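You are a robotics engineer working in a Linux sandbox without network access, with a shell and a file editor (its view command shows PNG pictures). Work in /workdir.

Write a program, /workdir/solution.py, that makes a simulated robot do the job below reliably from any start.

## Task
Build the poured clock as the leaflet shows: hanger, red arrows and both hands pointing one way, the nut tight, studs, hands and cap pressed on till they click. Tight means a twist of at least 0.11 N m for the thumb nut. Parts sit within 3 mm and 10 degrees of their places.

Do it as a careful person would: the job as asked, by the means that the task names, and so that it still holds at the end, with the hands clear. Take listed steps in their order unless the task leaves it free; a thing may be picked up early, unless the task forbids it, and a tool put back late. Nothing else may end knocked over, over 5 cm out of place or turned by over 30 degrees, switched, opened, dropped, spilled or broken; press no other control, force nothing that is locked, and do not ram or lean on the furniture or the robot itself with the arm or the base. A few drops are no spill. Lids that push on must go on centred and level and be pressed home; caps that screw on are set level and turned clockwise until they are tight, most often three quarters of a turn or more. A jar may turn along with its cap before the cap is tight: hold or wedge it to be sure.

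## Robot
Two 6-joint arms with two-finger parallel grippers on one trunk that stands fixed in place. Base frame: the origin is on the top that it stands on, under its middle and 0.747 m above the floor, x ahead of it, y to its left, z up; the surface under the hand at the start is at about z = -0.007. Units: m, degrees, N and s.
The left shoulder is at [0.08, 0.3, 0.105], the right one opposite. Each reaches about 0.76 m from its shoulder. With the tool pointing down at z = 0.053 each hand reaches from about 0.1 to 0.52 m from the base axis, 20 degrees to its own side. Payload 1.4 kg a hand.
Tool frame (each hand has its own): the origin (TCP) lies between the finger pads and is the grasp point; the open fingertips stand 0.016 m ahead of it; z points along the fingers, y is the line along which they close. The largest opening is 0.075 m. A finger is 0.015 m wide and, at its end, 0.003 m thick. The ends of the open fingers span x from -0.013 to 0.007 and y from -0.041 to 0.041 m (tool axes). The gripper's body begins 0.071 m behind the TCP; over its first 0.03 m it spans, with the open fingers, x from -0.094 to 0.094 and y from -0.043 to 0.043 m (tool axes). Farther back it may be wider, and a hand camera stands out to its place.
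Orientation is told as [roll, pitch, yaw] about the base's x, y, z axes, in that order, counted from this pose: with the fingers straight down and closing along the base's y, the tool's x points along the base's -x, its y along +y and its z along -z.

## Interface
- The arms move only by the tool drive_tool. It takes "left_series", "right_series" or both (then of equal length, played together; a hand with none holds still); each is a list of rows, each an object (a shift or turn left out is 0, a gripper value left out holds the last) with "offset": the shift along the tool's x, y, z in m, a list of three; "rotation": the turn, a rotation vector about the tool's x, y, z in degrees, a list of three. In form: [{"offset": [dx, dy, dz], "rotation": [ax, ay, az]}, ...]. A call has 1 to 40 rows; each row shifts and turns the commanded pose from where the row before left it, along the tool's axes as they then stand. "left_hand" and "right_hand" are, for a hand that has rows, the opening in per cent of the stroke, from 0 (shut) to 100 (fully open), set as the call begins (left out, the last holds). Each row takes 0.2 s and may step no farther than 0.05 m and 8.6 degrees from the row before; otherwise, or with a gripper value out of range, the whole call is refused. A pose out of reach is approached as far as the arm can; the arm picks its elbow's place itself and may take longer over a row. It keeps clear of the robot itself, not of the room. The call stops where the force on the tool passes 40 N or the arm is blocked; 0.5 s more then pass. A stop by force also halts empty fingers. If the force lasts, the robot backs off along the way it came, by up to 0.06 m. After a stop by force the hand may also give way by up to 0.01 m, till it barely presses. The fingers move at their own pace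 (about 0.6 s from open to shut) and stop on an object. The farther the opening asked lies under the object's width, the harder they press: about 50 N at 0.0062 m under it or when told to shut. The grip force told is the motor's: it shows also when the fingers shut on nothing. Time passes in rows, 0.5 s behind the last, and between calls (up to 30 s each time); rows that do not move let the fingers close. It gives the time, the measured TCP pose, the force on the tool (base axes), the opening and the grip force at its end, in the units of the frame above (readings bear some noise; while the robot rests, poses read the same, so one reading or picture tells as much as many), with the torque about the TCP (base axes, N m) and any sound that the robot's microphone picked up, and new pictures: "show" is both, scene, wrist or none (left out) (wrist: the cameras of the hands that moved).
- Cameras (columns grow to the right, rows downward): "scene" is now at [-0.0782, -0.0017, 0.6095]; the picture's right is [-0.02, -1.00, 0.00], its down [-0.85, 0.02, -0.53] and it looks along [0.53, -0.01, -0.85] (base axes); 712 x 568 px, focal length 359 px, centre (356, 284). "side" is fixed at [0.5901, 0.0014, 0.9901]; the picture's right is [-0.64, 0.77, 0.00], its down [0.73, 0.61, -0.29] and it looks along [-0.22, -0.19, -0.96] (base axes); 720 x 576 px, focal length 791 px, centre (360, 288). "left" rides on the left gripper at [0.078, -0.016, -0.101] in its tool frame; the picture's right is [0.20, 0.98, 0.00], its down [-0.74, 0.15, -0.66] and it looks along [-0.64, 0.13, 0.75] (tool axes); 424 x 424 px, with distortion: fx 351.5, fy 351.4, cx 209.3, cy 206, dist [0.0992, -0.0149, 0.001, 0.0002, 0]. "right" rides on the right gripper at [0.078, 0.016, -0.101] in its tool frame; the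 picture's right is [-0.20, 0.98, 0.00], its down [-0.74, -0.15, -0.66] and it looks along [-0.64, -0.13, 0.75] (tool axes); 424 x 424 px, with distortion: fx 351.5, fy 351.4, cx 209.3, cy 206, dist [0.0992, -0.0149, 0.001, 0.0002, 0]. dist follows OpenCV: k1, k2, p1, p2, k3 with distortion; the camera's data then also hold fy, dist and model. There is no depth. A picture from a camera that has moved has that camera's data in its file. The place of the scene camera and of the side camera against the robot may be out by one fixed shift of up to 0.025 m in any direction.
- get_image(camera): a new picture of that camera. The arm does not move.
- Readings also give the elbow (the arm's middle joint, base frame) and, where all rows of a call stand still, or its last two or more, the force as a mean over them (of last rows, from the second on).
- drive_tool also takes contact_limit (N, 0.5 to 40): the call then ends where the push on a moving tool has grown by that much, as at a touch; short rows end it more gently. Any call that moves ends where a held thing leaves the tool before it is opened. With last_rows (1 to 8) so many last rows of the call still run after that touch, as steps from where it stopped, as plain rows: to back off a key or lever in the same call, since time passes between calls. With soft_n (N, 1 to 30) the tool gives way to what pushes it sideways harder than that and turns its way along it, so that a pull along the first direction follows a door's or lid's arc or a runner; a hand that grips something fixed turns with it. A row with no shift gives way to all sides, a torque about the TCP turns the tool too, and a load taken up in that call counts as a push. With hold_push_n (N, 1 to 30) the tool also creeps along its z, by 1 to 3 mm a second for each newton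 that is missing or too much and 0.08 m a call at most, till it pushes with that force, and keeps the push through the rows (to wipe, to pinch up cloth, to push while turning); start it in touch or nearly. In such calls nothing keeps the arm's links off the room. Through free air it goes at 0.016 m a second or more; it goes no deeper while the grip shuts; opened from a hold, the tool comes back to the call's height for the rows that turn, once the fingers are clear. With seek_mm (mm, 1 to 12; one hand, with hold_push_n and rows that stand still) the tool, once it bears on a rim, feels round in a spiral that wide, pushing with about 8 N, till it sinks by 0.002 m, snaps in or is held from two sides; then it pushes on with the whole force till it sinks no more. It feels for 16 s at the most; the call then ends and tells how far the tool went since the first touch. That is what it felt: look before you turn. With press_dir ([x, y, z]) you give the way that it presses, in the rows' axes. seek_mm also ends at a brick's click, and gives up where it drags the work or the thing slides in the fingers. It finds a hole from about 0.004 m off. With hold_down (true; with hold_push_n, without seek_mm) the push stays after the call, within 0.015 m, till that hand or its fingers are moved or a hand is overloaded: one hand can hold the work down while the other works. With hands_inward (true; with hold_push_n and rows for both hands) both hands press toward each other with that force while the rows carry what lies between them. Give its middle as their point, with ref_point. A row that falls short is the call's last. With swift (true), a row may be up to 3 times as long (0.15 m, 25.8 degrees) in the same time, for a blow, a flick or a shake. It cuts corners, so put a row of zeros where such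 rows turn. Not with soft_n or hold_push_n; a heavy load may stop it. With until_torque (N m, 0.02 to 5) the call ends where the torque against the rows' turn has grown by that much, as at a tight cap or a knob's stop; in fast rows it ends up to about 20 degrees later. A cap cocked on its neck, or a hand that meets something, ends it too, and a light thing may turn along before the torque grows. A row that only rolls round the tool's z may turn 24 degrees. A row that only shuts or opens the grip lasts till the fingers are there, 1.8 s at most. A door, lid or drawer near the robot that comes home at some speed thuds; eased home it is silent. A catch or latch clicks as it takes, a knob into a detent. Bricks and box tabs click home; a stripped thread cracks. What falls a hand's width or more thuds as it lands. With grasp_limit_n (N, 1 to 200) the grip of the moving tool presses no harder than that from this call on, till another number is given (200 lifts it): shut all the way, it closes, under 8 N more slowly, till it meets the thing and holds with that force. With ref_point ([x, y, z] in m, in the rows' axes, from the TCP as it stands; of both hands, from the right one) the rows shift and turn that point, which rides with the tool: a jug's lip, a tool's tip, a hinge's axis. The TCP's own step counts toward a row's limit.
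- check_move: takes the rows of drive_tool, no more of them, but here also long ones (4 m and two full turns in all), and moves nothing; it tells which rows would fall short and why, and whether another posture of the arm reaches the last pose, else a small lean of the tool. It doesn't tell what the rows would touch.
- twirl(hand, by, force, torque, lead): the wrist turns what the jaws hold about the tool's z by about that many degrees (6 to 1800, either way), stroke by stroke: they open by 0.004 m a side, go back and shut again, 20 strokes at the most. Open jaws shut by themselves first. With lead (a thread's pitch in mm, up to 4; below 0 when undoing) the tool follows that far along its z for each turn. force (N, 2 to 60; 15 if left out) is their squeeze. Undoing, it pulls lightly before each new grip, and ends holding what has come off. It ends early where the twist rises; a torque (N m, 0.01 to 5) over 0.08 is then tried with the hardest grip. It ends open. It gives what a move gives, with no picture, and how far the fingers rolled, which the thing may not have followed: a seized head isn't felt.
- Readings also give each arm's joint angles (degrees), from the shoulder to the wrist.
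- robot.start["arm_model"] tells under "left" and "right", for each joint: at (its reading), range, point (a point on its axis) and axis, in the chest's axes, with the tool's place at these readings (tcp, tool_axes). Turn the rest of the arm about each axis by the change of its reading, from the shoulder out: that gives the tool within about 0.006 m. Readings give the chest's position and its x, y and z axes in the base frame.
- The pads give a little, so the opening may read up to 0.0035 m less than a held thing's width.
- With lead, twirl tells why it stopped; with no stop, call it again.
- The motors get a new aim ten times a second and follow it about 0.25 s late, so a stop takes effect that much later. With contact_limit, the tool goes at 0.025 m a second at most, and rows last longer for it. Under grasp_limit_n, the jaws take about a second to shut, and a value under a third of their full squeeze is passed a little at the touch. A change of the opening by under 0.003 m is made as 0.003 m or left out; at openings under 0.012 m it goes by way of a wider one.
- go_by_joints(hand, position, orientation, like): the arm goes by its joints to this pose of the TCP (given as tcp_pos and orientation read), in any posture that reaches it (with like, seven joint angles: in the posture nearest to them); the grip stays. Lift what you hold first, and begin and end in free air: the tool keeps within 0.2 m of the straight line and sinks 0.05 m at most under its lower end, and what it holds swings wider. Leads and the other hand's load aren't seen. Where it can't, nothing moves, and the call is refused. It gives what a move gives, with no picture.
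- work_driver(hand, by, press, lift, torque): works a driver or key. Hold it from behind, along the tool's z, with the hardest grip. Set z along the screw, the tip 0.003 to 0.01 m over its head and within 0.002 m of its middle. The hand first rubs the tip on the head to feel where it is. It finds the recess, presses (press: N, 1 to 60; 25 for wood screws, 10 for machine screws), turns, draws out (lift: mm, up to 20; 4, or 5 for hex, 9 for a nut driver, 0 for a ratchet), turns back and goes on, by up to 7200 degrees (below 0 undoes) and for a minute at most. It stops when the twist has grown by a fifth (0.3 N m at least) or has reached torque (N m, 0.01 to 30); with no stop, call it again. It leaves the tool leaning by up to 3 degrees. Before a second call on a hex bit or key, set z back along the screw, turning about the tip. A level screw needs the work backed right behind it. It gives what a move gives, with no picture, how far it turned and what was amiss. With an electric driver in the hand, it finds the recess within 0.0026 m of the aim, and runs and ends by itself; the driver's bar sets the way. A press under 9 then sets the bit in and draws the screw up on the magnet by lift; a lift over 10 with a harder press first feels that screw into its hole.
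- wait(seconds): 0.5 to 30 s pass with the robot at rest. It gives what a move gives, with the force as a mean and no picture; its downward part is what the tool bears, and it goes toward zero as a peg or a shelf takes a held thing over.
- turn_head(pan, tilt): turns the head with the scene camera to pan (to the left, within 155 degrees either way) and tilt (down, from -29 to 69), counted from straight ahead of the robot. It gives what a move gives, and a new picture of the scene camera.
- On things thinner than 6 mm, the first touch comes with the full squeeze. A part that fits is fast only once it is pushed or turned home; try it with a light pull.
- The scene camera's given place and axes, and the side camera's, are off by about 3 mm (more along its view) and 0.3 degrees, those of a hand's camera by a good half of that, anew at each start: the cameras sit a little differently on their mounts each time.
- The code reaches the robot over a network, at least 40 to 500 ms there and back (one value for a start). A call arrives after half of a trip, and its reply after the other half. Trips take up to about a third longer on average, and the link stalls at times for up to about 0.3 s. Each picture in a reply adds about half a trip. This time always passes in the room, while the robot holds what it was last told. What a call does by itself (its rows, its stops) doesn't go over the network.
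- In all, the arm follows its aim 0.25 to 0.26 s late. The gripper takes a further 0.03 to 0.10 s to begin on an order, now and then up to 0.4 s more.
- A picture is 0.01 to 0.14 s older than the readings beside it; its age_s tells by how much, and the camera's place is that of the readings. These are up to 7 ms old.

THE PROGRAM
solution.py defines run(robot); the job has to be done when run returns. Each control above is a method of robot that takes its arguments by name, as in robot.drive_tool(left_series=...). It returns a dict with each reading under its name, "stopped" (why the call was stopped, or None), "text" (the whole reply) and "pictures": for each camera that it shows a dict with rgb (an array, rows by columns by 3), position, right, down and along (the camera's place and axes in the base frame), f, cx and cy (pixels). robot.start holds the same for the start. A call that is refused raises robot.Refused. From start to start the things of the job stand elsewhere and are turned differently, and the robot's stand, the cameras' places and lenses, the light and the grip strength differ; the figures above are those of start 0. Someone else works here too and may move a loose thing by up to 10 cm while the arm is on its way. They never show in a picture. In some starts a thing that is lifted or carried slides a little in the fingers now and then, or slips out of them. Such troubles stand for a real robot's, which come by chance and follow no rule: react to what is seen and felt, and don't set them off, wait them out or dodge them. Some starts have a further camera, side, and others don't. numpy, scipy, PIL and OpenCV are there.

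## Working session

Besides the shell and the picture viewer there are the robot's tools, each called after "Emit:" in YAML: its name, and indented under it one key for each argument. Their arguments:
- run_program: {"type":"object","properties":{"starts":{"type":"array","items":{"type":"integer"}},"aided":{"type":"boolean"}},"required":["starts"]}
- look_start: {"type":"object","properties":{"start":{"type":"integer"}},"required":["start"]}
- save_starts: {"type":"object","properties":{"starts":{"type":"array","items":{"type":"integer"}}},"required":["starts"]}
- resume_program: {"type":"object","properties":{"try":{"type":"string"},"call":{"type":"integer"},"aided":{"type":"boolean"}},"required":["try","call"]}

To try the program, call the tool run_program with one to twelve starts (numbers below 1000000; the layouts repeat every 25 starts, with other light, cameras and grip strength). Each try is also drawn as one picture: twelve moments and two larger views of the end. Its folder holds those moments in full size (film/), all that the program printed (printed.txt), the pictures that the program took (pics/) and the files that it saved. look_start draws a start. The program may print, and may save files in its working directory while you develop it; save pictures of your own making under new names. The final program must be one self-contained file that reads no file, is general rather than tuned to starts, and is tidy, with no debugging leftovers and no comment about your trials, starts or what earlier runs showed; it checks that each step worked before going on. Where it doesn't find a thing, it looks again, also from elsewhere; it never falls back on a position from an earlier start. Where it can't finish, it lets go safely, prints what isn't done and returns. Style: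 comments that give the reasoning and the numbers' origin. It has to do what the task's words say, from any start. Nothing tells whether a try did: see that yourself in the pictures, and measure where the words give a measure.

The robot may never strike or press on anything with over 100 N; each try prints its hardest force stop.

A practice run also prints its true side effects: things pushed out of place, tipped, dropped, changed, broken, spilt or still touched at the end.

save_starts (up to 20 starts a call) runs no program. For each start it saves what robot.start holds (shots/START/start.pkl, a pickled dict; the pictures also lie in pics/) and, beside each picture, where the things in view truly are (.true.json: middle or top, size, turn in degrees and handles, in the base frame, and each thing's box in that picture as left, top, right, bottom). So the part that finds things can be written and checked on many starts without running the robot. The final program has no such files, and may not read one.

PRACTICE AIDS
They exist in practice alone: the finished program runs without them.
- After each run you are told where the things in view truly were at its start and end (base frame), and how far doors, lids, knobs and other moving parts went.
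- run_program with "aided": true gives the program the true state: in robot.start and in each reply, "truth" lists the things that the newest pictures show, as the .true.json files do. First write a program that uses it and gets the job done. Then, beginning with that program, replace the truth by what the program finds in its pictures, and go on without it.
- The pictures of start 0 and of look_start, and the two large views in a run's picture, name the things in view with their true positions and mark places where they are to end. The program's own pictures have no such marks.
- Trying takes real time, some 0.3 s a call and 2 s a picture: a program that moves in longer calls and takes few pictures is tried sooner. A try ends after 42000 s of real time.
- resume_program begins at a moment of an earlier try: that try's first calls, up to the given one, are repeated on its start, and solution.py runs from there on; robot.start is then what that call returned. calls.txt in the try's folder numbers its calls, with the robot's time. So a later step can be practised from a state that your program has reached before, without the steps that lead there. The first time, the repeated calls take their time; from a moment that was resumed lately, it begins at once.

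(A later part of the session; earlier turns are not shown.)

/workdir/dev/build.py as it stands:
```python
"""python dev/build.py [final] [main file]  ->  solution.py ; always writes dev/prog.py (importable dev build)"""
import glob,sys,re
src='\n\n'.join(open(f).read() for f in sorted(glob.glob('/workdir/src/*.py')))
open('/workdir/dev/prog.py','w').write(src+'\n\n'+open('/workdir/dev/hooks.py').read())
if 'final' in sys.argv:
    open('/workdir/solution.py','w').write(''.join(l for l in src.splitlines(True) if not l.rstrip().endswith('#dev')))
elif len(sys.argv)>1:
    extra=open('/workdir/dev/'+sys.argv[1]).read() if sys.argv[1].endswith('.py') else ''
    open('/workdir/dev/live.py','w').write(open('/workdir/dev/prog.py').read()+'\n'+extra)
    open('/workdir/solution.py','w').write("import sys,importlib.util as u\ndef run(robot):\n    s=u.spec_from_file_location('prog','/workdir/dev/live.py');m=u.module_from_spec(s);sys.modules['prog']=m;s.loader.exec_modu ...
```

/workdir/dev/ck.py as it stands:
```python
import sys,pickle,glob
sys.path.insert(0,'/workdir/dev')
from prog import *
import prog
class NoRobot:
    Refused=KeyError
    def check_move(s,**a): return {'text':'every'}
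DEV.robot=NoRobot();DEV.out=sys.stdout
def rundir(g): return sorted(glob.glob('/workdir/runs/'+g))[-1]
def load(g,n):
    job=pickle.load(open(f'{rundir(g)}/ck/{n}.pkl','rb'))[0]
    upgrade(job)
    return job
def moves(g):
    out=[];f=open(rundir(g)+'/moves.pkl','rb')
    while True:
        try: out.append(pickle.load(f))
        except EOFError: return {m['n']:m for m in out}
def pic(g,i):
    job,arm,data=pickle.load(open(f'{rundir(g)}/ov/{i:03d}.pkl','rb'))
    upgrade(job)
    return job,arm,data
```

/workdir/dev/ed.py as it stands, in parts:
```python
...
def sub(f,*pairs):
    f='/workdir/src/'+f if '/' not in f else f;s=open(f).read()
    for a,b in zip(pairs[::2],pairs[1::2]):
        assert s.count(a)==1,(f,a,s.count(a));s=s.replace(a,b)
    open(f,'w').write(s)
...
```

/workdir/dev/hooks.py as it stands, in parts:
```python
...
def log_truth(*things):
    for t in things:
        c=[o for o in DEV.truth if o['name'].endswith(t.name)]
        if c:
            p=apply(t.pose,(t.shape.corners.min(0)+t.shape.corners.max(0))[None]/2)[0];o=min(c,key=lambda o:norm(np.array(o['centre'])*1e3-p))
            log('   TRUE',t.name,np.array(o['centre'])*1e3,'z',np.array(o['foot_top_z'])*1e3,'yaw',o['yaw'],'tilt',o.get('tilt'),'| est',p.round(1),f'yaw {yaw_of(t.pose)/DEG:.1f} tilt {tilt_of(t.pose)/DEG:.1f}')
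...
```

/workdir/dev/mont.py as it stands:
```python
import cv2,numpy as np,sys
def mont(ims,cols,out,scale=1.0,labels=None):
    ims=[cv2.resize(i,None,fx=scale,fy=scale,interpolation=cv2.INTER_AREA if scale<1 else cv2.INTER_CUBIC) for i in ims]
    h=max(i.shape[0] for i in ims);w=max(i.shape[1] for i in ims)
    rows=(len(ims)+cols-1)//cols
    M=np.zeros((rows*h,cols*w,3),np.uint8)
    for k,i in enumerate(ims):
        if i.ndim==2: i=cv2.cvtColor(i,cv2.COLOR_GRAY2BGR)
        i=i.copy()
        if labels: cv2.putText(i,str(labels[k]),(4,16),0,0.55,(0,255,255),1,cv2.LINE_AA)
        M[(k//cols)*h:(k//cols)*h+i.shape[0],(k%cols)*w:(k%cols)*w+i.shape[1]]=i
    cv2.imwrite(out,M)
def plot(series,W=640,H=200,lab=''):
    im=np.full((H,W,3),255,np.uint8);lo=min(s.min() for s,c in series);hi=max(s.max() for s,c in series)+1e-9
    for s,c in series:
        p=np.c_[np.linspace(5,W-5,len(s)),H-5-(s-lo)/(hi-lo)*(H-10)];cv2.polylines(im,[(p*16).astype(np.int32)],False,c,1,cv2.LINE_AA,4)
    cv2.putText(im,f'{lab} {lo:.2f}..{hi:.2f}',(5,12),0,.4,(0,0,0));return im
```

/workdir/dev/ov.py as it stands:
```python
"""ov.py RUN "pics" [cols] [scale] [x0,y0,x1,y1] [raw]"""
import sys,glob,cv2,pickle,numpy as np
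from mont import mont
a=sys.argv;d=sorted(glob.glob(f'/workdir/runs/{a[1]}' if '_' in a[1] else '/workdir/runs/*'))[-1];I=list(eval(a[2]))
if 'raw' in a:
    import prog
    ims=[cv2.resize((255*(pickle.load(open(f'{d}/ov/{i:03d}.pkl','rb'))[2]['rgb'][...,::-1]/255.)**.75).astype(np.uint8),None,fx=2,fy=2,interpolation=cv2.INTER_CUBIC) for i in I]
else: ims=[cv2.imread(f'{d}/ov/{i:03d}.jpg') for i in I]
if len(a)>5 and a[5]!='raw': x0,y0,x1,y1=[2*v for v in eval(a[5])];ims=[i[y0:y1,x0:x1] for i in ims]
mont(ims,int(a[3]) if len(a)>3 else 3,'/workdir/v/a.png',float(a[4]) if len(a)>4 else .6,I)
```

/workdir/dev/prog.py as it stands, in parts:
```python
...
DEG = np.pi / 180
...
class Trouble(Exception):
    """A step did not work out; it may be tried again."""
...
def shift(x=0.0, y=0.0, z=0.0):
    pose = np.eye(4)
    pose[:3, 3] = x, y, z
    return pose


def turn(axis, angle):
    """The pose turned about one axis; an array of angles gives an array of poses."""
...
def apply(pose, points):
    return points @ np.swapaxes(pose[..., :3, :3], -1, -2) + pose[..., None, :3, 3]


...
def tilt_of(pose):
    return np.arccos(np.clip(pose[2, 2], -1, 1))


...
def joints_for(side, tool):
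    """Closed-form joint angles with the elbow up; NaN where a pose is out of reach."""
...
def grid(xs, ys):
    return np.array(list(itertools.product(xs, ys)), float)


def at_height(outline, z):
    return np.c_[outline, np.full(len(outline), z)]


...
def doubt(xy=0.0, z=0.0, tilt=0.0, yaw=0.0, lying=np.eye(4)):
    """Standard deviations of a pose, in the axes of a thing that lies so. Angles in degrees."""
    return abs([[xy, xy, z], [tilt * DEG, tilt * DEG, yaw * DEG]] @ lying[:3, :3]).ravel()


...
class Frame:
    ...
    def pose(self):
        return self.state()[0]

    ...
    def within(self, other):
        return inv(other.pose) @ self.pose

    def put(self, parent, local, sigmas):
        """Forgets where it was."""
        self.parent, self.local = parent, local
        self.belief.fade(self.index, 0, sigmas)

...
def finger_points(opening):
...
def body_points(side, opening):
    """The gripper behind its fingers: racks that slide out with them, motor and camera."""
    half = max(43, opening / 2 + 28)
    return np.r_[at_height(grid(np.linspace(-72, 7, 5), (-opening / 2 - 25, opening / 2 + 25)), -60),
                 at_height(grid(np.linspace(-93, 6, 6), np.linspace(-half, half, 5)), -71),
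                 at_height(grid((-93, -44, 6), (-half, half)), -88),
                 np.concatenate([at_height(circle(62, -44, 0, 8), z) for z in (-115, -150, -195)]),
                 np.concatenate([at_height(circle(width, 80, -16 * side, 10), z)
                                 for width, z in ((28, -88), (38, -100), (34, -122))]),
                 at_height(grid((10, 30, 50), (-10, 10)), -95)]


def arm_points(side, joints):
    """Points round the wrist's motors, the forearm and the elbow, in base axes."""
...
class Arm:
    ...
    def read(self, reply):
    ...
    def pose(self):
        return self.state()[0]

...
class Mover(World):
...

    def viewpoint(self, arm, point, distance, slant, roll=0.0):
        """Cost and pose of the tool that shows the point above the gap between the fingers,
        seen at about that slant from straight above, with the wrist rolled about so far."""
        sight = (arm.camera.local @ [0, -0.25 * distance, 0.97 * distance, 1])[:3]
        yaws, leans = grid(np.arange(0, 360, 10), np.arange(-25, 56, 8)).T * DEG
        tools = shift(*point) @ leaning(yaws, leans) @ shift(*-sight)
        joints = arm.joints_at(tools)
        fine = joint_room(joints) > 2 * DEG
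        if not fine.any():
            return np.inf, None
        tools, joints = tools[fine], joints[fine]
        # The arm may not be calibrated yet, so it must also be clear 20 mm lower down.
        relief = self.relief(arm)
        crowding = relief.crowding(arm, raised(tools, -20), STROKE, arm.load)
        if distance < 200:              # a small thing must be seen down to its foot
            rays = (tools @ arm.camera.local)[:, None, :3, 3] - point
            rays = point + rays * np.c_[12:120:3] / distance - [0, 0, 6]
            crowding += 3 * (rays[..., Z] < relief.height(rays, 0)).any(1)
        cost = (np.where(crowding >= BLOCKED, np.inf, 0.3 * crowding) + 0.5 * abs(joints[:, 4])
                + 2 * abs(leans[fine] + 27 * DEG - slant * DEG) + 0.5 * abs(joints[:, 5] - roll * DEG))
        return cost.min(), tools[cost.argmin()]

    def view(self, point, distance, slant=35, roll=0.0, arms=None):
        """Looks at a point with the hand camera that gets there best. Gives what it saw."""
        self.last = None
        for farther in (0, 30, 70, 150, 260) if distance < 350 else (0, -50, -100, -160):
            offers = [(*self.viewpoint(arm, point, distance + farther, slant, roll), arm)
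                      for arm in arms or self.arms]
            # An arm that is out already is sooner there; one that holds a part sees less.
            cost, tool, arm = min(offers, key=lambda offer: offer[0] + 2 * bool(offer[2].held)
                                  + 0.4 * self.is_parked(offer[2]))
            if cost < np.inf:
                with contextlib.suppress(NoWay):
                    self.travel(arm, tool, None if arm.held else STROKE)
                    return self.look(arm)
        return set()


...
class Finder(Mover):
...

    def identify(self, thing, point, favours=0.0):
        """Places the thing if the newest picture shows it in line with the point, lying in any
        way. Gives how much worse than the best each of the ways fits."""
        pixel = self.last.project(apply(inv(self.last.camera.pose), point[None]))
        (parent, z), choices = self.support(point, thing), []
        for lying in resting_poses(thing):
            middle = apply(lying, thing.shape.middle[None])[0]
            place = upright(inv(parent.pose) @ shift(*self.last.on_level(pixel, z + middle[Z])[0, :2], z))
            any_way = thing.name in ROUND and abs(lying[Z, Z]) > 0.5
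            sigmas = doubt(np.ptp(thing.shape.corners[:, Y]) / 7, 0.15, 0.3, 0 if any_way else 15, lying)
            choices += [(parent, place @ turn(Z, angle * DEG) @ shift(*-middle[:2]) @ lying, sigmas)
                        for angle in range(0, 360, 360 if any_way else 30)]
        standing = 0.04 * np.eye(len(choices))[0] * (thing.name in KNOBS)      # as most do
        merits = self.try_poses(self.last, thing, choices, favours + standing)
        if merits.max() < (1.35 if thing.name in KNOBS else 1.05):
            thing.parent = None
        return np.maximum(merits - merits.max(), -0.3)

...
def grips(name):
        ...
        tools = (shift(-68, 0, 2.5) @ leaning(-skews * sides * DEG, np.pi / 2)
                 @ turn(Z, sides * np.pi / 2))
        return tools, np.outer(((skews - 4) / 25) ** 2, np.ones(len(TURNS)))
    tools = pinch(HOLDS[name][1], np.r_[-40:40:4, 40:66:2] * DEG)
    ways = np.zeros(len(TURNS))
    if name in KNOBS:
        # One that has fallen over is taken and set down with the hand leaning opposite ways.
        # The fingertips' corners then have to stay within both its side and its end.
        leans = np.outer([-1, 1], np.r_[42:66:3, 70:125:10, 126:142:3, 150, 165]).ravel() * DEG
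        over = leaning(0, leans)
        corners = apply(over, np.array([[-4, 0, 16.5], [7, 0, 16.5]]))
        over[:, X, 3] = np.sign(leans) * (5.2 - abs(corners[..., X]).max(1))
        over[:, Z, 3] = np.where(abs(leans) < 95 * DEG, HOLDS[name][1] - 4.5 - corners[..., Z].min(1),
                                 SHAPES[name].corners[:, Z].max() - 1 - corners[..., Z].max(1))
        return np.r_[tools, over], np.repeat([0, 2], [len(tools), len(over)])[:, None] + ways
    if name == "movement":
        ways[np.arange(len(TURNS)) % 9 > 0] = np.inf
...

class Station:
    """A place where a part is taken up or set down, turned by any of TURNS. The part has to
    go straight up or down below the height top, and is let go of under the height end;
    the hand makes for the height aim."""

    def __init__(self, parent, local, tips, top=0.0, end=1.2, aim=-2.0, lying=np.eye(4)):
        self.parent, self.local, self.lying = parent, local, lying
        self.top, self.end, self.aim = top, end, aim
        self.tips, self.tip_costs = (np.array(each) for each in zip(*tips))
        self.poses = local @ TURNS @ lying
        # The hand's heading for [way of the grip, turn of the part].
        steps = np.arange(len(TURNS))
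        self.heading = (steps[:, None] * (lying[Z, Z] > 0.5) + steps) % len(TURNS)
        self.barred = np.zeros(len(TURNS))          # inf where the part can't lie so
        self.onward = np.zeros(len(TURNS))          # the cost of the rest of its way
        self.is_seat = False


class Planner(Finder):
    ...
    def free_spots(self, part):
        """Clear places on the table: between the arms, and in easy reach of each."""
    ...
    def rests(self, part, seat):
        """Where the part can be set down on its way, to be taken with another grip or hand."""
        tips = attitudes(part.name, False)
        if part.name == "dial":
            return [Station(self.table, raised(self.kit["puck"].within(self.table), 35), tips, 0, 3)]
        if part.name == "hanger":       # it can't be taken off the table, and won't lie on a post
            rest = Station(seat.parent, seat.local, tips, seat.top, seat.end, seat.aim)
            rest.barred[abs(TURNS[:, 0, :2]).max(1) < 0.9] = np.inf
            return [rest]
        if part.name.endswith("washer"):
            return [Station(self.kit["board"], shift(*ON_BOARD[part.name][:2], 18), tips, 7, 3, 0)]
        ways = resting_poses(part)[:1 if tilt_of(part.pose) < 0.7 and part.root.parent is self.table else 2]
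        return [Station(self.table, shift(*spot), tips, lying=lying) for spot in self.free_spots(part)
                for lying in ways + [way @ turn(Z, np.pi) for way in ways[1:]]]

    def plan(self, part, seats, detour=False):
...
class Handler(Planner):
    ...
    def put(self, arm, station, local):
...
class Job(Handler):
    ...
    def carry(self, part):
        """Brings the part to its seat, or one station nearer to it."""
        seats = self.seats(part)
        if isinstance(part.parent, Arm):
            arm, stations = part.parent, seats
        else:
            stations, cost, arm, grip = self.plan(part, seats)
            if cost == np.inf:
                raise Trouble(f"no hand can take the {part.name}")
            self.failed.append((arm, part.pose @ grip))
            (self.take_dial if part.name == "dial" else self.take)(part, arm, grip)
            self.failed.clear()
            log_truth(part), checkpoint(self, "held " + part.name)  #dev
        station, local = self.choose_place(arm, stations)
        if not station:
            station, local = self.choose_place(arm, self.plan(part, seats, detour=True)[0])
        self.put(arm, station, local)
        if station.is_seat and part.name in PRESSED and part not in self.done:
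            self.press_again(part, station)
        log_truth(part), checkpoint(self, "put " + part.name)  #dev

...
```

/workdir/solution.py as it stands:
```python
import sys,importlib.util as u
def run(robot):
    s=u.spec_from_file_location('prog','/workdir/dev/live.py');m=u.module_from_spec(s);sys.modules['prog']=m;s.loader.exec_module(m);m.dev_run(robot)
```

```bash
cd /workdir; sed -i 's/a=sys.argv+\[..\]\*5/a=sys.argv+[""]*5/' dev/G; grep -n "stud" runs/043_start1/log.txt | sed -n 1,22p | cut -c1-900
```

```text
23:specks [(np.float64(2.3), 'stud', array([495., 686.,   3.])), (np.float64(1.7), 'stud', array([263., 363.,  45.])), (np.float64(2.8), 'stud', array([247., 364.,  45.])), (np.float64(2.3), 'cap', array([482., 287.,  43.])), (np.float64(0.3), 'cap', array([134., 190.,   3.])), (np.float64(0.2), 'stud', array([ 230., -294.,    3.])), (np.float64(0.1), 'stud', array([153.,   7.,   3.]))]
25:   p13:  hold(189 0.80 0.9 m1.4) hold(184 0.82 0.9 m1.2) move(130 0.88 0.9 m2.1) dial(85 0.99 0.6 m0.9) puck(35 0.74 0.5 m0.1) puck!(40 0.33 0.5 m4.5) stud(36 0.97 0.8 m0.4)=2.01 stud!(45 0.42 0.8 m2.0) stud(46 0.74 0.7 m2.0)=1.74 stud(47 0.85 0.6 m0.4)=1.87 stud(49 0.71 0.6 m1.9)=1.73 stud!(46 0.48 0.7 m1.4) stud!(42 0.36 0.8 m1.0) stud!(42 0.40 0.7 m1.7) stud(41 0.88 0.9 m2.4)=1.93 stud(37 0.84 0.9 m0.8)=1.89 stud(36 0.92 0.7 m2.4)=1.98 stud!(41 0.37 0.7 m0.8) stud!(42 0.31 0.7 m1.2) stud(48 0.69 0.9 m0.7)=1.74
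27:   p14:  hold(192 0.87 0.5 m0.9) move(78 0.77 1.0 m1.0) move!(81 0.56 1.0 m1.0) stud(48 0.96 0.9 m0.4)=2.02 stud!(56 0.43 0.8 m2.1) stud!(63 0.43 0.8 m0.8) stud!(65 0.54 0.8 m0.7) stud!(59 0.29 0.8 m0.6) stud!(56 0.39 0.3 m2.4) stud!(51 0.49 0.8 m1.3) stud!(42 0.47 0.7 m2.4) stud!(41 0.61 0.8 m2.1) stud!(41 0.54 0.7 m2.7) stud!(46 0.48 0.7 m2.7) stud!(51 0.39 0.8 m2.3) stud!(65 0.40 0.8 m2.7) stud!(60 0.32 0.8 m2.3)
28:   TRUE stud [153.  12.   1.] z [-6.  8.] yaw -6.0 tilt 0 | est [152.    6.8   3. ] yaw 0.0 tilt 0.1
30:   p15:  boar(86 0.87 0.7 m2.1) minu(23 1.00 0.9 m2.5) stud(37 0.97 1.0 m0.7)=1.95 stud!(43 0.47 0.8 m1.1) stud!(41 0.46 0.7 m1.2) stud!(44 0.41 0.7 m1.1) stud(36 0.94 0.8 m3.0)=1.95 stud(35 0.97 0.8 m0.9)=1.96 stud(36 0.94 0.9 m2.6)=1.94 stud!(34 0.62 0.9 m3.2) stud!(41 0.20 0.7 m1.3) stud!(44 0.45 0.6 m2.2) stud!(48 0.58 0.6 m2.4) stud(47 0.81 0.7 m0.8)=1.77 stud(49 0.82 0.6 m2.4)=1.77 stud(50 0.66 0.7 m0.7)=1.67
32:   p16:  boar(35 0.85 0.5 m1.4) boar(36 0.85 0.5 m0.9) stud(50 0.90 1.0 m1.6)=1.97 stud!(57 0.32 0.6 m2.1) stud!(53 0.40 0.8 m1.5) stud!(47 0.38 0.8 m3.4) stud!(43 0.47 0.9 m1.6) stud!(43 0.47 0.9 m1.3) stud!(45 0.42 0.9 m3.0) stud!(50 0.32 0.8 m0.7) stud!(54 0.39 0.4 m1.2) stud!(58 0.45 0.7 m2.4) stud!(68 0.46 0.8 m2.2) stud!(62 0.45 0.8 m1.1) stud!(62 0.42 0.8 m1.2) stud!(61 0.46 0.9 m1.1)
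33:   TRUE stud [ 233. -287.    1.] z [-6.  8.] yaw -136.0 tilt 0 | est [ 229.6 -294.2    2.8] yaw 0.0 tilt 0.1
49:   p23:  stud(34 0.97 0.8 m0.5)=1.86 stud(48 0.75 0.6 m2.4)=1.63 stud!(46 0.41 0.5 m0.8) stud!(44 0.23 0.6 m0.9) stud!(44 0.39 0.7 m1.1) stud(36 0.97 0.8 m2.1)=1.83 stud(36 1.00 0.8 m0.6)=1.86 stud(39 0.95 0.7 m2.4)=1.81 stud!(42 0.31 0.7 m1.2) stud!(37 0.32 0.6 m1.0) stud!(43 0.42 0.4 m1.5) stud(46 0.78 0.6 m2.1)=1.65 stud(49 0.84 0.7 m0.5)=1.71 stud(50 0.72 0.6 m0.4)=1.59
52:   p24:  stud(51 0.98 0.9 m1.2)=1.99 stud!(67 0.57 0.7 m2.2) stud!(59 0.39 0.8 m0.7) stud!(59 0.46 0.4 m1.4) stud!(56 0.41 0.8 m0.6) stud(43 0.81 0.8 m3.3)=1.78 stud(40 0.78 0.7 m1.0)=1.78 stud(40 0.82 0.7 m1.7)=1.80 stud!(43 0.41 0.7 m1.5) stud!(54 0.41 0.7 m1.4) stud!(63 0.41 0.7 m1.1) stud!(65 0.42 0.8 m1.1) stud!(64 0.59 0.7 m0.7) stud(59 0.69 0.6 m0.8)=1.36
53:   TRUE stud [448. -43.   1.] z [-6.  8.] yaw 27.0 tilt 0 | est [442.4 -49.7   2.4] yaw 0.0 tilt 0.1
55:   p25:  hour(80 1.00 0.5 m1.8) hang(66 0.70 0.9 m1.3) hang(68 0.81 0.9 m1.0)* boar(50 1.00 0.8 m1.7) minu(33 1.00 0.8 m1.4) stud(25 0.88 0.4 m2.6) hold(24 0.83 0.8 m2.6) stud!(35 0.63 0.8 m0.5) stud(47 0.94 0.8 m0.9)=1.89 stud(49 0.86 0.8 m2.3)=1.81 stud!(50 0.58 0.8 m1.3) stud!(45 0.51 0.5 m1.2) stud!(44 0.48 0.7 m1.4) stud(43 0.79 0.7 m3.4)=1.76 stud(39 0.79 0.8 m1.5)=1.76 stud(35 0.89 0.7 m2.4)=1.85 stud!(38 0.50 0.7 m2.9) stud!(45 0.53 0.7 m1.4) stud!(46 0.48 0.8 m0.5) stud(49 0.90 0.8 m3.5)=1.85 stud!(51 0.51 0.6 m1.3)
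57:   p26:  hour(93 0.92 0.4 m1.7) hang(45 0.89 0.5 m0.6) boar(35 0.91 0.8 m2.2) stud!(53 0.53 0.7 m0.5) stud(65 0.83 0.9 m0.7)=1.72 stud(66 0.85 0.9 m2.0)=1.67 stud(63 0.89 0.9 m4.7)=1.49 stud!(52 0.54 0.7 m3.1) stud!(52 0.50 0.6 m1.4) stud!(43 0.60 0.8 m3.3) stud(43 0.88 0.7 m2.0)=1.66 stud(41 0.85 0.7 m3.0)=1.74 stud!(48 0.50 0.8 m2.6) stud!(63 0.44 0.6 m1.8) stud!(66 0.59 0.6 m3.2) stud(66 0.85 0.9 m3.4)=1.71 stud!(63 0.40 0.8 m1.3)
58:   TRUE stud [ 345. -110.    0.] z [-7.  7.] yaw -81.0 tilt 92 | est [ 345.  -116.2    2. ] yaw -171.5 tilt 90.0
150:   p39:  hang(140 0.83 0.3 m1.1) hang(143 0.80 0.3 m0.9) boar(134 0.90 0.8 m3.2) hour(106 0.93 0.5 m0.9) hold(46 0.98 0.7 m3.8) move(20 0.95 0.8 m1.2) stud(20 0.80 0.6 m1.6)
158:   p42:  boar(112 0.93 0.7 m0.8) hour(106 0.92 0.5 m0.6) hang(98 0.87 0.3 m1.1) hold(83 1.00 0.7 m0.6) move(26 0.96 0.8 m1.3) stud!(17 0.82 0.4 m0.5)
223:   p61:  hold(230 0.87 0.9 m1.9) hang(146 0.71 0.2 m3.2) hang(146 0.81 0.2 m2.2) move(137 0.83 0.9 m2.1) rubb(76 0.95 0.9 m0.6) stud(26 0.96 0.8 m2.0)
225:   p62:  hold(253 0.92 1.0 m1.5) hang(152 0.75 0.1 m1.9) hang(147 0.81 0.1 m1.4) move(125 0.83 0.9 m1.6) rubb(73 0.88 0.8 m0.5) stud(25 0.96 0.6 m0.6)
228:   p63:  hold(248 0.91 1.0 m0.5) hang(144 0.79 0.2 m1.7) hang(142 0.79 0.2 m1.2) move(127 0.88 0.9 m1.1) rubb(77 0.96 0.8 m0.4) stud(23 1.00 0.8 m0.7)
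231:   p64:  hold(253 0.92 0.9 m0.9) hang(145 0.83 0.2 m1.6) hang(143 0.80 0.2 m1.1) move(116 0.82 0.9 m1.2) move(117 0.90 0.9 m0.5) rubb(77 0.82 0.8 m0.5) rubb(73 0.77 0.7 m1.8) stud(27 0.96 0.8 m0.4)
234:   p65:  hold(267 0.96 1.0 m0.5) hang(145 0.86 0.2 m1.7) hang(144 0.85 0.2 m1.1) move(98 0.83 0.9 m1.1) rubb(73 0.85 0.8 m0.5) stud(26 0.96 0.6 m0.4)
237:   p66:  hold(272 0.94 0.9 m0.8) hang(137 0.88 0.2 m1.8) hang(137 0.85 0.2 m0.8) move(94 0.90 0.9 m0.9) rubb(66 0.94 0.7 m0.4) stud(23 0.87 0.6 m0.4)
240:   p67:  hold(274 0.89 1.0 m0.8) hang(122 0.84 0.3 m1.5) hang(121 0.84 0.3 m0.6) move(106 0.79 0.9 m1.1) move(107 0.80 0.9 m0.4) rubb(61 0.93 0.7 m0.3) stud(18 0.89 0.5 m0.6)
```

```bash
cd /workdir/dev; python build.py; PYTHONPATH=. python ov.py 043_start1 "[25,26,221,222,223,224]" 3 1.2 130,60,290,290 raw
```

```text
Traceback (most recent call last):
  File "/workdir/dev/ov.py", line 2, in <module>
    import sys,glob,cv2,pickle,numpy as np
ModuleNotFoundError: No module named 'cv2'
```

View /workdir/v/a.png

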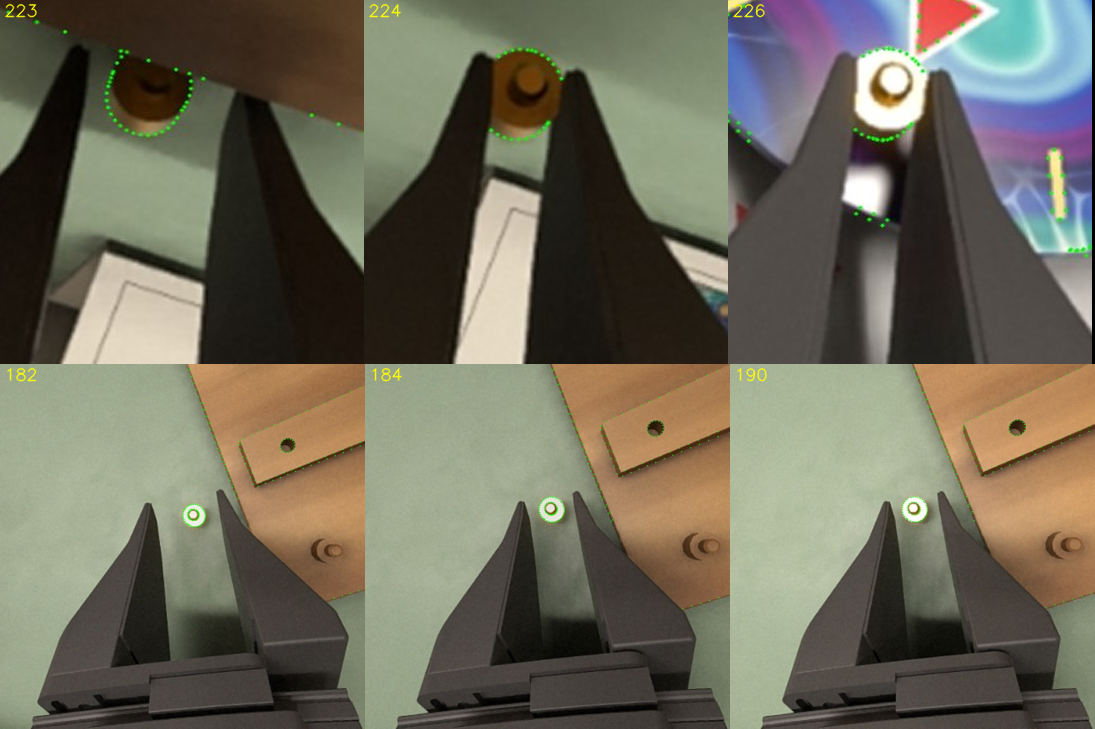

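```bash
cd /workdir/dev; echo $PYTHONPATH; python ov.py 043_start1 "[25,26,221,222,223,224]" 3 1.1 130,60,290,290 raw
```

```text
(no output)
```

View /workdir/v/a.png

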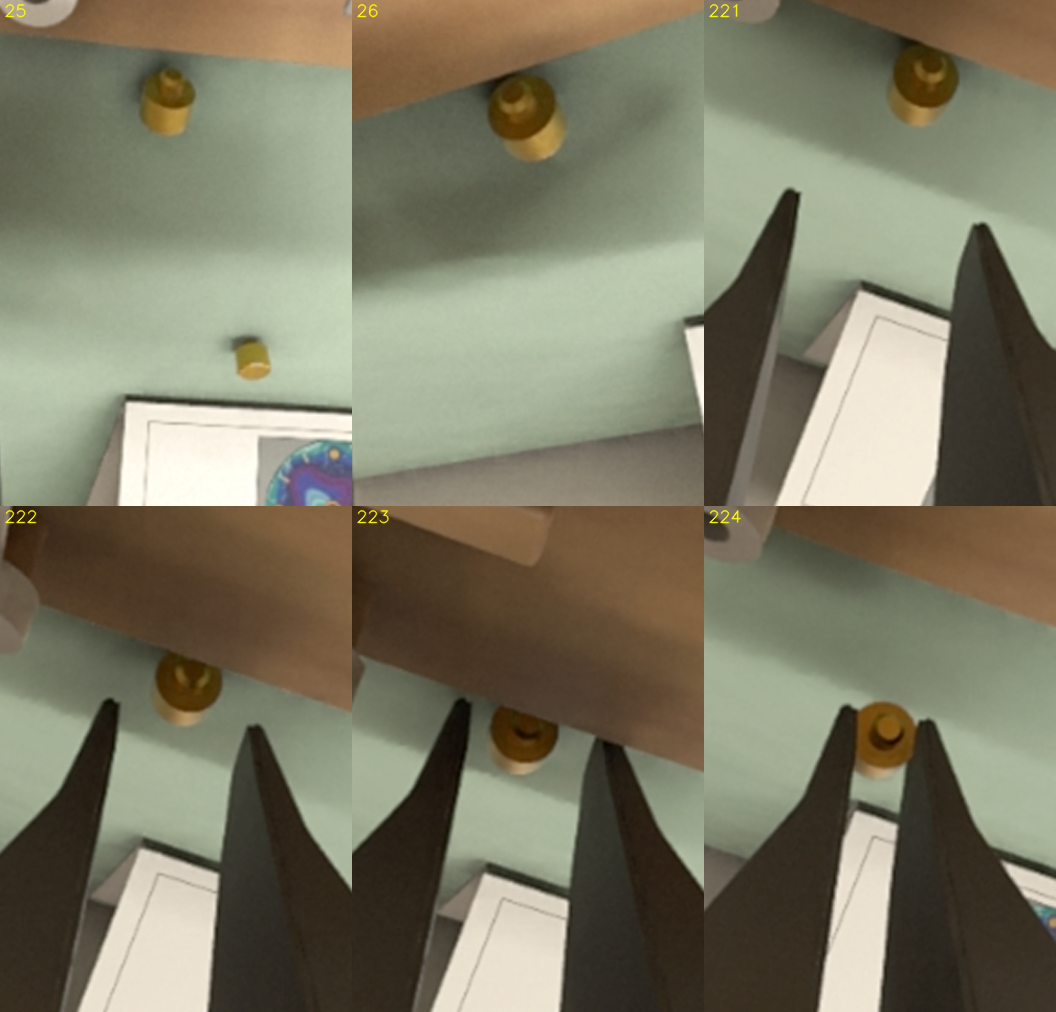

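```bash
cd /workdir/dev; ./G 043_start22 "call 619" TROUBLE cm | head -24; cat > /tmp/a.py <<'E'
from ck import *
job,arm,data=pic('043_start22',184)
st=[s for s in job.studs if tilt_of(s.pose)>2][0]
print('tool',arm.pose.round(2),'stud',st.pose[:3,3],'table',job.table.pose[2,3])
b=apply(arm.pose,body_points(arm.side,arm.opening));f=apply(arm.pose,finger_points(arm.opening));a=arm_points(arm.side,joints_for(arm.side,arm.pose))
for n,p in(('body',b),('fing',f),('arm',a)):
    i=p[:,2].argmin();print(n,p[i]-[0,0,job.table.pose[2,3]],apply(inv(arm.pose),p[i][None]))
E
python /tmp/a.py 2>&1 || PYTHONPATH=$PYTHONPATH:. python /tmp/a.py
```

```text
== put stud call 619 real 1111s
plan stud right lean 138 way 13 tip 0 cost 13.2 pick 0.8 21 stations
c620 r 22r at [360.3 -490.4 38.5] lag [-0.6 -1.4 0.3] F [0 2 -0] op 30.6 
c622 r 3r at [361.2 -491.1 21] lag [-1.4 -0.5 -1.6] F [1 0 0] op 22.6 
c624 r 2r at [361.3 -491.9 21] lag [-2 0.1 -11.7] F [-0 1 5] op 22.7 miss [-1.1 -0.4 -10.2]
c626 r 2r at [362 -491.5 21] lag [-3.1 0.3 -14.9] F [-1 0 8] op 22.6 miss [-1.4 -0.0 -10.1]
c628 r 2r at [361.8 -492.2 20.9] lag [-3.7 0.8 -17.7] F [0 0 8] op 22.6 miss [-1.4 -0.0 -10.1]
c630 r 2r at [362 -492 21.1] lag [-4.3 1.1 -20.7] F [-1 -1 10] op 22.7 miss [-1.5 0.1 -10.4]
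c632 r 2r at [362.9 -491.3 21.2] lag [-3.9 2.6 -22.2] F [-1 -1 11] op 22.7 miss [-1.8 0.4 -10.4]
c634 r 2r at [362.2 -492 21.4] lag [-3.2 1.7 -20.6] F [-4 1 10] op 22.4 miss [-1.6 0.4 -10.5]
c636 r 2r at [362.2 -492.1 21.4] lag [-3.5 2.1 -20.6] F [-2 1 9] op 22.4 miss [-1.6 0.4 -10.5]
TROUBLE the right hand does not get to where it is sent
Traceback (most recent call last):
  File "/tmp/a.py", line 1, in <module>
    from ck import *
ModuleNotFoundError: No module named 'ck'
tool [[   0.47    0.77    0.43  361.28]
 [   0.57   -0.64    0.51 -491.89]
 [   0.67    0.     -0.74   21.01]
 [   0.      0.      0.      1.  ]] stud [ 367.53 -483.18    8.79] table -5.3466654168763705
body [ 253.46 -553.61   16.17] [[-93. -43. -71.]]
fing [ 354.69 -477.49   12.89] [[ -4.   -14.35  14.5 ]]
arm [ 289.2  -703.17   65.15] [[-128.14   80.63 -168.58]]
```

```bash
cd /workdir/dev; cat ed.py; cat > /tmp/e.py <<'E'
from ed import *
sub('e_arm',"""                 at_height(grid((-93, -44, 6), (-half, half)), -88),
""","""                 at_height(grid([-94], np.linspace(-half, half, 5)), -50),
                 at_height(grid((-93, -44, 6), (-half, half)), -88),
""")
sub('i_planning',"np.r_[42:66:3, 70:125:10, 126:142:3, 150, 165]","np.r_[42:66:3, 70:125:10, 129:151:3, 165]",
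"""        return [Station(self.table, shift(*spot), tips, lying=lying) for spot in self.free_spots(part)
                for lying in ways + [way @ turn(Z, np.pi) for way in ways[1:]]]
""","""        ways = [(ways[0], tips)] + [(lying, topples(lying)) for way in ways[1:]
                                    for lying in (way, way @ turn(Z, np.pi))]
        return [Station(self.table, shift(*spot), tips, lying=lying)
                for spot in self.free_spots(part) for lying, tips in ways]
""","""class Station:""","""def topples(lying):
    \"\"\"A knob that is to lie on its side may be let go of on its edge; it settles by itself.\"\"\"
    return [(inv(lying) @ shift(z=6 + abs(angle) / 10) @ turn(Y, angle * DEG) @ shift(z=-6) @ lying,
             abs(angle) / 12) for angle in range(-24, 25, 12)]


class Station:""")
sub('g_motion',"def viewpoint(self, arm, point, distance, slant, roll=0.0):","def viewpoint(self, arm, point, distance, slant, roll, across):",
"""seen at about that slant from straight above, with the wrist rolled about so far.\"\"\"""",
"""seen at about that slant from straight above, with the wrist rolled about so far, and
        with the line of sight square to the direction across.\"\"\"""",
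"""        if distance < 200:              # a small thing must be seen down to its foot
            rays = (tools @ arm.camera.local)[:, None, :3, 3] - point
            rays = point + rays * np.c_[12:120:3] / distance - [0, 0, 6]
""","""        sights = ((tools @ arm.camera.local)[:, :3, 3] - point) / distance
        if distance < 200:              # a small thing must be seen down to its foot
            rays = point + sights[:, None] * np.c_[12:120:3] - [0, 0, 6]
""",
"""0.5 * abs(joints[:, 5] - roll * DEG))
""","""0.5 * abs(joints[:, 5] - roll * DEG)
                + 6 * (sights @ across) ** 2)
""",
"def view(self, point, distance, slant=35, roll=0.0, arms=None):","def view(self, point, distance, slant=35, roll=0.0, arms=None, across=(0, 0, 0)):",
"distance + farther, slant, roll), arm)","distance + farther, slant, roll, across), arm)")
sub('h_search',"""    def identify(self""","""    def tell_ends(self, knob):
        \"\"\"Only from its side can one see which way round a knob lies.\"\"\"
        point, axis, knob.parent = knob.middle, knob.pose[:3, Z], None
        self.view(point, 150, 25, across=axis)
        if self.last:
            self.identify(knob, point)
        if not knob.parent:
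            raise Trouble(f"the {knob.name} is not seen where it should be")
        log_truth(knob)  #dev

    def identify(self""")
sub('k_job',"""        else:
            stations, cost""","""        else:
            if abs(part.pose[Z, Z]) < 0.5:
                self.tell_ends(part)
            stations, cost""")
E
PYTHONPATH=$PYTHONPATH:. python /tmp/e.py; python build.py run; cat t_plan.py
```

```text
import re
def sub(f,*pairs):
    f='/workdir/src/'+f if '/' not in f else f;s=open(f).read()
    for a,b in zip(pairs[::2],pairs[1::2]):
        assert s.count(a)==1,(f,a,s.count(a));s=s.replace(a,b)
    open(f,'w').write(s)
def redef(f,name,new):
    """replace a def (with its body) by new text"""
    f='/workdir/src/'+f if '/' not in f else f;L=open(f).read().split('\n');I=[i for i,l in enumerate(L) if re.match(r' *(def|class) '+name+r'\b',l)];assert len(I)==1,(name,I)
    i=I[0];d=len(L[i])-len(L[i].lstrip());j=i+1
    while j<len(L) and (not L[j].strip() or len(L[j])-len(L[j].lstrip())>d): j+=1
    while new and not L[j-1].strip(): j-=1
    open(f,'w').write('\n'.join(L[:i]+(new.strip('\n').split('\n') if new else [])+L[j:]))
from off import *
import sys
def sim(n,j=None):
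    j=j or world(n);out='';t0=time.time()
    if j.kit['dial'].parent: j.note_puck()
    for name in SEATS:
        for p in (sorted(j.studs,key=lambda s:-tilt_of(s.pose)) if name=='stud' else [j.kit[name]]):
            seats=j.seats(p);txt=''
            if p.rests_on(j.table):

              for hop in range(5):
                st,c,a,g=j.plan(p,seats)
                if not np.isfinite(c): txt+=f"X{min(norm(p.pose[:2,3]-[60,y]) for y in(300,-300))/10:.0f}";break
                if hop==0: txt+=f'{c:.0f}'
                T=p.pose@g;tools,_=grips(name);cand=(TURNS[:,None]@tools).reshape(-1,4,4)
                tips=j.station_of(p).tips;cand2=(TURNS[:,None,None]@tips@tools[:,None]).reshape(len(cand),-1,4,4);g0=cand[abs(cand2-g).sum((2,3)).min(1).argmin()]
                p.put(a,inv(g0),doubt());a.held=p;s,L=j.choose_place(a,st);a.held=None
                if s is None: txt+='?';break
                txt+=a.name[0]
                if s.is_seat: seats=[s];break
                p.put(s.parent,s.local@turn(Z,yaw_of(L)) if name=='dial' else L,doubt())
            else: txt='-'
            p.put(seats[0].parent,seats[0].local@shift(z=-5.9*(name=='thumb nut')),doubt());j.done.append(p);out+=f'{txt:7s}'
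    print(f'{n:4d}',out,f'{time.time()-t0:.0f}s',flush=True)
if __name__=='__main__':
    for n in eval(sys.argv[1]): sim(n)Traceback (most recent call last):
  File "/tmp/e.py", line 2, in <module>
    sub('e_arm',"""                 at_height(grid((-93, -44, 6), (-half, half)), -88),
    ~~~^^^^^^^^^^^^^^^^^^^^^^^^^^^^^^^^^^^^^^^^^^^^^^^^^^^^^^^^^^^^^^^^^^^^^^^^^^^^^^^^
    ""","""                 at_height(grid([-94], np.linspace(-half, half, 5)), -50),
    ^^^^^^^^^^^^^^^^^^^^^^^^^^^^^^^^^^^^^^^^^^^^^^^^^^^^^^^^^^^^^^^^^^^^^^^^^^^^^^^^^
                     at_height(grid((-93, -44, 6), (-half, half)), -88),
                     ^^^^^^^^^^^^^^^^^^^^^^^^^^^^^^^^^^^^^^^^^^^^^^^^^^^
    """)
    ^^^^
  File "/workdir/dev/ed.py", line 3, in sub
    f='/workdir/src/'+f if '/' not in f else f;s=open(f).read()
                                                 ~~~~^^^
FileNotFoundError: [Errno 2] No such file or directory: '/workdir/src/e_arm'
```

```bash
cd /workdir/dev; sed -i "s#f='/workdir/src/'+f if#f='/workdir/src/'+f.replace('.py','')+'.py' if#" ed.py
cat > E <<'X'
#!/bin/bash
cd /workdir/dev; export OMP_NUM_THREADS=1 PYTHONPATH=$PYTHONPATH:/workdir/dev; exec python "${@:--}"
X
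chmod +x E
python - <<'X'
s=open('/tmp/e.py').read()
a=s.index("        point, axis, knob.parent = knob.middle");b=s.index("        log_truth(knob)")
s=s[:a]+'''        point, axis, parent = knob.middle, knob.pose[:3, Z], knob.parent
        local, knob.parent = knob.within(parent), None
        self.view(point, 150, 25, across=axis)
        if self.last:
            self.identify(knob, point)
        if not knob.parent:
            knob.put(parent, local, doubt(1.5, 0.15, 0.3, 10, local))
'''+s[b:]
open('/tmp/e.py','w').write(s)
X
./E /tmp/e.py && python build.py run && echo "043_start1 722" > resume.txt; (./E t_plan.py "range(0,13)" > /tmp/p1 & ./E t_plan.py "range(13,25)" > /tmp/p2; wait; cat /tmp/p1 /tmp/p2)
```

```text
   0 0r     1r     0r     6l     1r     0r     1r     0r     0r     0r     7r     8r     1r      6s
   1 0l     1l     0l     22rrr  1l     1l     9r     1l     0l     1r     1l     2l     0l      7s
   2 1l     2l     0l     4r     1l     1l     0l     0l     1r     0l     1r     1r     0l      6s
   3 0r     1r     0r     5l     1r     0r     1r     0r     2r     0r     3r     6r     -       4s
   4 1r     3r     1r     4r     1r     1r     4r     0r     3r     1r     3r     9r     1r      5s
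   5 0l     1r     0r     12rrrrr1r     0r     X28    0l     0r     0l     0r     0r     1l      8s
   6 0r     0r     0r     4l     1r     0r     0r     0r     0r     1r     1r     1r     0r      6s
   7 0l     2l     0r     5r     1r     0r     0r     0r     1r     1r     0r     0r     1l      6s
   8 0l     2l     0l     4r     1l     1r     0r     0r     3r     0l     1r     1r     1l      6s
   9 0l     8ll    1l     4r     2l     7l     X74    X77    1l     X73    3l     4l     3r      5s
  10 2l     7rl    0r     4r     1r     0r     0l     0r     0l     -      1r     1r     -       5s
  11 1l     2r     0l     16rrlrl1l     1l     1r     1l     0l     0l     2l     4r     0l      8s
  12 0l     8rl    0r     8l     1r     0r     12r    0r     1r     0l     0r     0r     1l      6s
  13 2r     1r     0r     9l     1r     0r     0r     0l     0r     0r     0r     0r     0l      7s
  14 0r     1r     0l     24rr   1r     0r     3l     0l     0r     1l     1r     1r     0l      7s
  15 0r     2r     0r     4r     1r     1r     12r    2r     9r     -      3r     4r     1r      4s
  16 0l     2r     1l     5r     1r     1r     1l     0l     0l     0l     4r     3r     0l      6s
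  17 6rl    X63    4l     4r     X71    X76    X78    1l     4l     -      17ll   X74    -       4s
  18 8l     3r     0l     15rl   1l     1l     0l     0l     0l     0l     2r     2r     1l      6s
  19 0l     2l     0l     14rr   1r     0r     0r     0l     0l     1r     0r     0r     5l      6s
  20 4r     2r     0r     4l     1r     1r     2r     0r     12r    3r     8rr    14rr   1r      6s
  21 0l     6rl    0l     6r     1r     0r     0r     0r     1r     0l     1r     1r     0l      6s
  22 0r     0r     0r     4l     1r     0r     12rrr  0r     2r     3r     1r     2r     0r      10s
  23 0r     5rl    0r     13rrrr 1r     0r     0r     0r     -      -      0r     0r     1r      7s
  24 0l     1r     0l     5r     1l     0r     1r     0r     0l     -      1r     1r     0l      6s
```

Emit:
resume_program:
  try: "043_start1"
  call: 722
  aided: true

```text
start 1: the program ran to its end; ended at 1042 s after 109 calls; force stops 0; side effects: none; picture: runs/044_start1/film.png
truly, at the start (base frame, m): clock holder middle [0.33, 0.126, 0.01], turned -28.0 degrees; clock movement middle [0.136, 0.09, 0.022], turned 42.0 degrees; steel hanger middle [0.27, -0.088, 0.013], turned -80.0 degrees; rubber washer middle [0.133, -0.111, 0.013], turned -170.0 degrees; poured dial middle [0.252, 0.389, 0.031], turned -116.0 degrees; steel washer middle [0.142, -0.161, 0.013], turned -170.0 degrees; thumb nut middle [0.15, -0.21, 0.016], turned -170.0 degrees; hour stud middle [0.448, -0.043, 0.001], turned 27.0 degrees; hour stud middle [0.345, -0.11, 0.0], turned -81.0 degrees; hour stud middle [0.153, 0.012, 0.001], turned -6.0 degrees; hour stud middle [0.233, -0.287, 0.001], turned -136.0 degrees; hour hand middle [0.299, -0.149, 0.015],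 turned 100.0 degrees; minute hand middle [0.293, -0.201, 0.015], turned 100.0 degrees; red cap middle [0.135, 0.195, 0.0], turned 170.0 degrees; leaflet middle [0.568, 0.141, 0.127], turned -84.0 degrees; parts board middle [0.227, -0.156, 0.006], turned -80.0 degrees
truly, at the end (base frame, m): clock holder middle [0.33, 0.126, 0.01], turned -28.0 degrees; clock movement middle [0.324, 0.115, 0.034], turned -27.0 degrees; steel hanger middle [0.336, 0.137, 0.023], turned -26.0 degrees; rubber washer middle [0.324, 0.115, 0.026], turned -106.0 degrees; poured dial middle [0.324, 0.115, 0.029], turned -24.0 degrees; steel washer middle [0.324, 0.115, 0.033], turned -135.0 degrees; thumb nut middle [0.324, 0.115, 0.038], turned -109.0 degrees; hour stud middle [0.379, 0.09, 0.034], turned 50.0 degrees; hour stud middle [0.345, -0.3, 0.0], turned -49.0 degrees; hour stud middle [0.27, 0.14, 0.034], turned 31.0 degrees; hour stud middle [0.299, 0.06, 0.034], turned -61.0 degrees; hour hand middle [0.299, -0.149, 0.015], turned 100.0 degrees; minute hand middle [0.293, -0.201, 0.015], turned 100.0 degrees; red cap middle [0.135, 0.195, 0.0], turned 170.0 degrees; wooden puck middle [0.252, 0.389, 0.011], turned -156.0 degrees; parts board middle [0.227, -0.156, 0.006], turned -80.0 degrees
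the right hand does not get to where it is sent
the right hand does not get to where it is sent
the right hand does not get to where it is sent
Stopping: the stud could not be put in its place.
Not done: stud, hour hand, minute hand, cap
```

```bash
cd /workdir/dev; ./G 044_start1 . "trouble" cmt | cut -c1-170; ./G 044_start1 trouble zzz mt | cut -c1-250
```

```text
== surveyed call 722 real 0s
c723 r 7r at [361.6 -101.9 30.8] lag [-1.5 -8.1 1.2] F [2 2 -1] op 75 
stud [345 -110 0] yaw -81 tilt 92 | est [342.1 -118.1 0.9] yaw 8.8 tilt 90.1
plan stud right lean 90 way 0 tip 0 cost 10.6 pick 0.7 19 stations
c725 r 6r at [349 -111.6 41.8] lag [-0.2 -5.9 0.9] F [2 1 0] op 30.6 
c727 r 3r at [348 -111.7 24.3] lag [0.1 -7.8 -4.9] F [-0 1 1] op 23.5 
c729 r 3r at [347.7 -113.6 12.7] lag [0.6 -7.6 -3.9] F [-1 0 0] op 23.5 miss [0.8 -3.3 -0.8]
c731 r 2r at [348.2 -115.3 12.1] lag [0.5 -7.1 -2.7] F [-1 1 -1] op 23.5 miss [0.2 -1.2 -0.0]
c733 r 3r at [348.3 -115.1 12.7] lag [0.7 -5.6 -1.2] F [-0 -0 0] op 10.7 {'grasp_limit_n': 200, 'right_hand': 0}
c734 r 5r at [348.2 -112.5 38.6] lag [0.8 -5.5 1.9] F [0 -0 0] op 10.7
in hand [0.29 -0.08 0.32 0.77 0.57 -0.03]
stud [345 -107 26] yaw -82 tilt 92 | est [342.8 -114.1 26.8] yaw 7.5 tilt 90.6
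== held stud call 735 real 15s
c736 r 7r at [344.9 -302.3 31.4] lag [-0.4 -4.2 1.4] F [2 0 1] op 10.7
c738 r 3r at [345.4 -301.4 16.8] lag [-2.2 -6.7 -1.2] F [1 -0 0] op 10.7 miss [-1.4 -4.6 0.3]
c740 r 2r at [344.3 -302.9 15.9] lag [-0.5 -6 2.7] F [2 2 -0] op 10.7 miss [0.1 -3.4 1.5]
c742 r 2r at [344.8 -303.5 17.2] lag [-1 -6.1 1.6] F [3 0 -1] op 10.7 miss [-0.5 -2.2 0.3]
c744 r 2r at [344 -305.1 17.1] lag [-0.8 -5.7 2] F [-0 1 -0] op 10.7 miss [0.3 -1.4 0.3]
c746 r 4r at [344.4 -304.7 12.9] lag [-1.8 -5.8 -3.6] F [-0 0 3] op 10.7 [0.3 1.5 0.5]
c748 r 3r at [344.8 -303.9 12.5] lag [-0.7 -5.9 -0.5] F [-1 -0 0] op 24.6 
c749 r 6r at [344.9 -302.7 44.8] lag [0.1 -3.9 2.8] F [-0 -1 -1] op 24.6
stud [345 -300 0] yaw -49 tilt 92 | est [340.8 -308.1 0.8] yaw 40.8 tilt 90
== put stud call 750 real 29s
route arch 1 crowding 2.4 rows 4.7
c751 r 6r at [360.6 -301.7 31] lag [-1.3 -7.2 -0.4] F [-2 -1 -1] op 74.7 
stud [345 -300 0] yaw -49 tilt 92 | est [340.8 -308.1 0.8] yaw 40.8 tilt 90
plan stud right lean 62 way 0 tip 0 cost 3.1 pick 0.7 1 stations
route arch 1 crowding 1.2 rows 5.1
c753 r 7r at [352 -293 39.1] lag [-0.2 -5.7 -0.7] F [-0 -0 0] op 31.2 
c755 r 3r at [352.2 -294.7 18.7] lag [-1.8 -7.5 -2.4] F [1 -1 1] op 23.2 
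c757 r 2r at [352 -295.1 12] lag [-2.2 -8.4 -5.8] F [3 2 5] op 23 miss [-0.4 -4.3 -3.0]
c759 r 2r at [352 -294.9 11.6] lag [-2.4 -9.5 -6.5] F [3 3 5] op 23 miss [-0.5 -4.2 -2.9]
c761 r 2r at [352.1 -294.9 11.5] lag [-2.6 -10.8 -7.3] F [3 3 5] op 23 miss [-0.4 -4.2 -2.9]
c763 r 2r at [352.1 -294.7 11.5] lag [-2.7 -12 -8.1] F [1 2 4] op 23 miss [-0.4 -4.2 -2.8]
c765 r 2r at [352.1 -294.7 11.4] lag [-2.8 -13.2 -8.8] F [3 4 6] op 23 miss [-0.5 -4.2 -2.8]
c767 r 2r at [351.9 -294.9 11.2] lag [-2.8 -14.3 -9.2] F [4 4 7] op 23 miss [-0.4 -4.2 -2.6]
c769 r 2r at [351.9 -294.8 11.2] lag [-3.4 -14.7 -8.7] F [3 4 6] op 23 miss [-0.4 -4.2 -2.6]
TROUBLE the right hand does not get to where it is sent
== trouble call 770 real 44s
== trouble call 770 real 44s
route arch 1 crowding 0.4 rows 11.3
route arch 1 crowding 1.2 rows 2.3
stud [345 -300 0] yaw -49 tilt 92 | est [341.2 -307.8 0.7] yaw 41 tilt 90
plan stud right lean 62 way 0 tip 0 cost 4.6 pick 0.7 1 stations
route arch 1 crowding 1.2 rows 5.2 miss [0.2 -4.4 -3.0] miss [0.2 -4.4 -3.0] miss [0.1 -4.4 -2.8] miss [0.1 -4.3 -2.5] miss [0.2 -4.3 -2.5] miss [0.2 -4.3 -2.5] miss [0.1 -4.2 -2.3]
TROUBLE the right hand does not get to where it is sent
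== trouble call 799 real 68s
route arch 1 crowding 0.4 rows 11.3
route arch 1 crowding 1.2 rows 2.3
stud [345 -300 0] yaw -49 tilt 92 | est [341.2 -307.8 0.6] yaw 40.7 tilt 90
plan stud right lean 62 way 0 tip 0 cost 6.1 pick 0.7 1 stations
route arch 1 crowding 1.2 rows 5.2 miss [-0.3 -3.9 -2.5] miss [-0.3 -3.9 -2.5] miss [-0.3 -3.9 -2.5] miss [-0.3 -3.8 -2.4] miss [-0.2 -3.7 -2.4] miss [-0.2 -3.7 -2.4] miss [-0.2 -3.7 -2.3]
TROUBLE the right hand does not get to where it is sent
== trouble call 828 real 92s
end 831 calls 267 pictures real 96s
```

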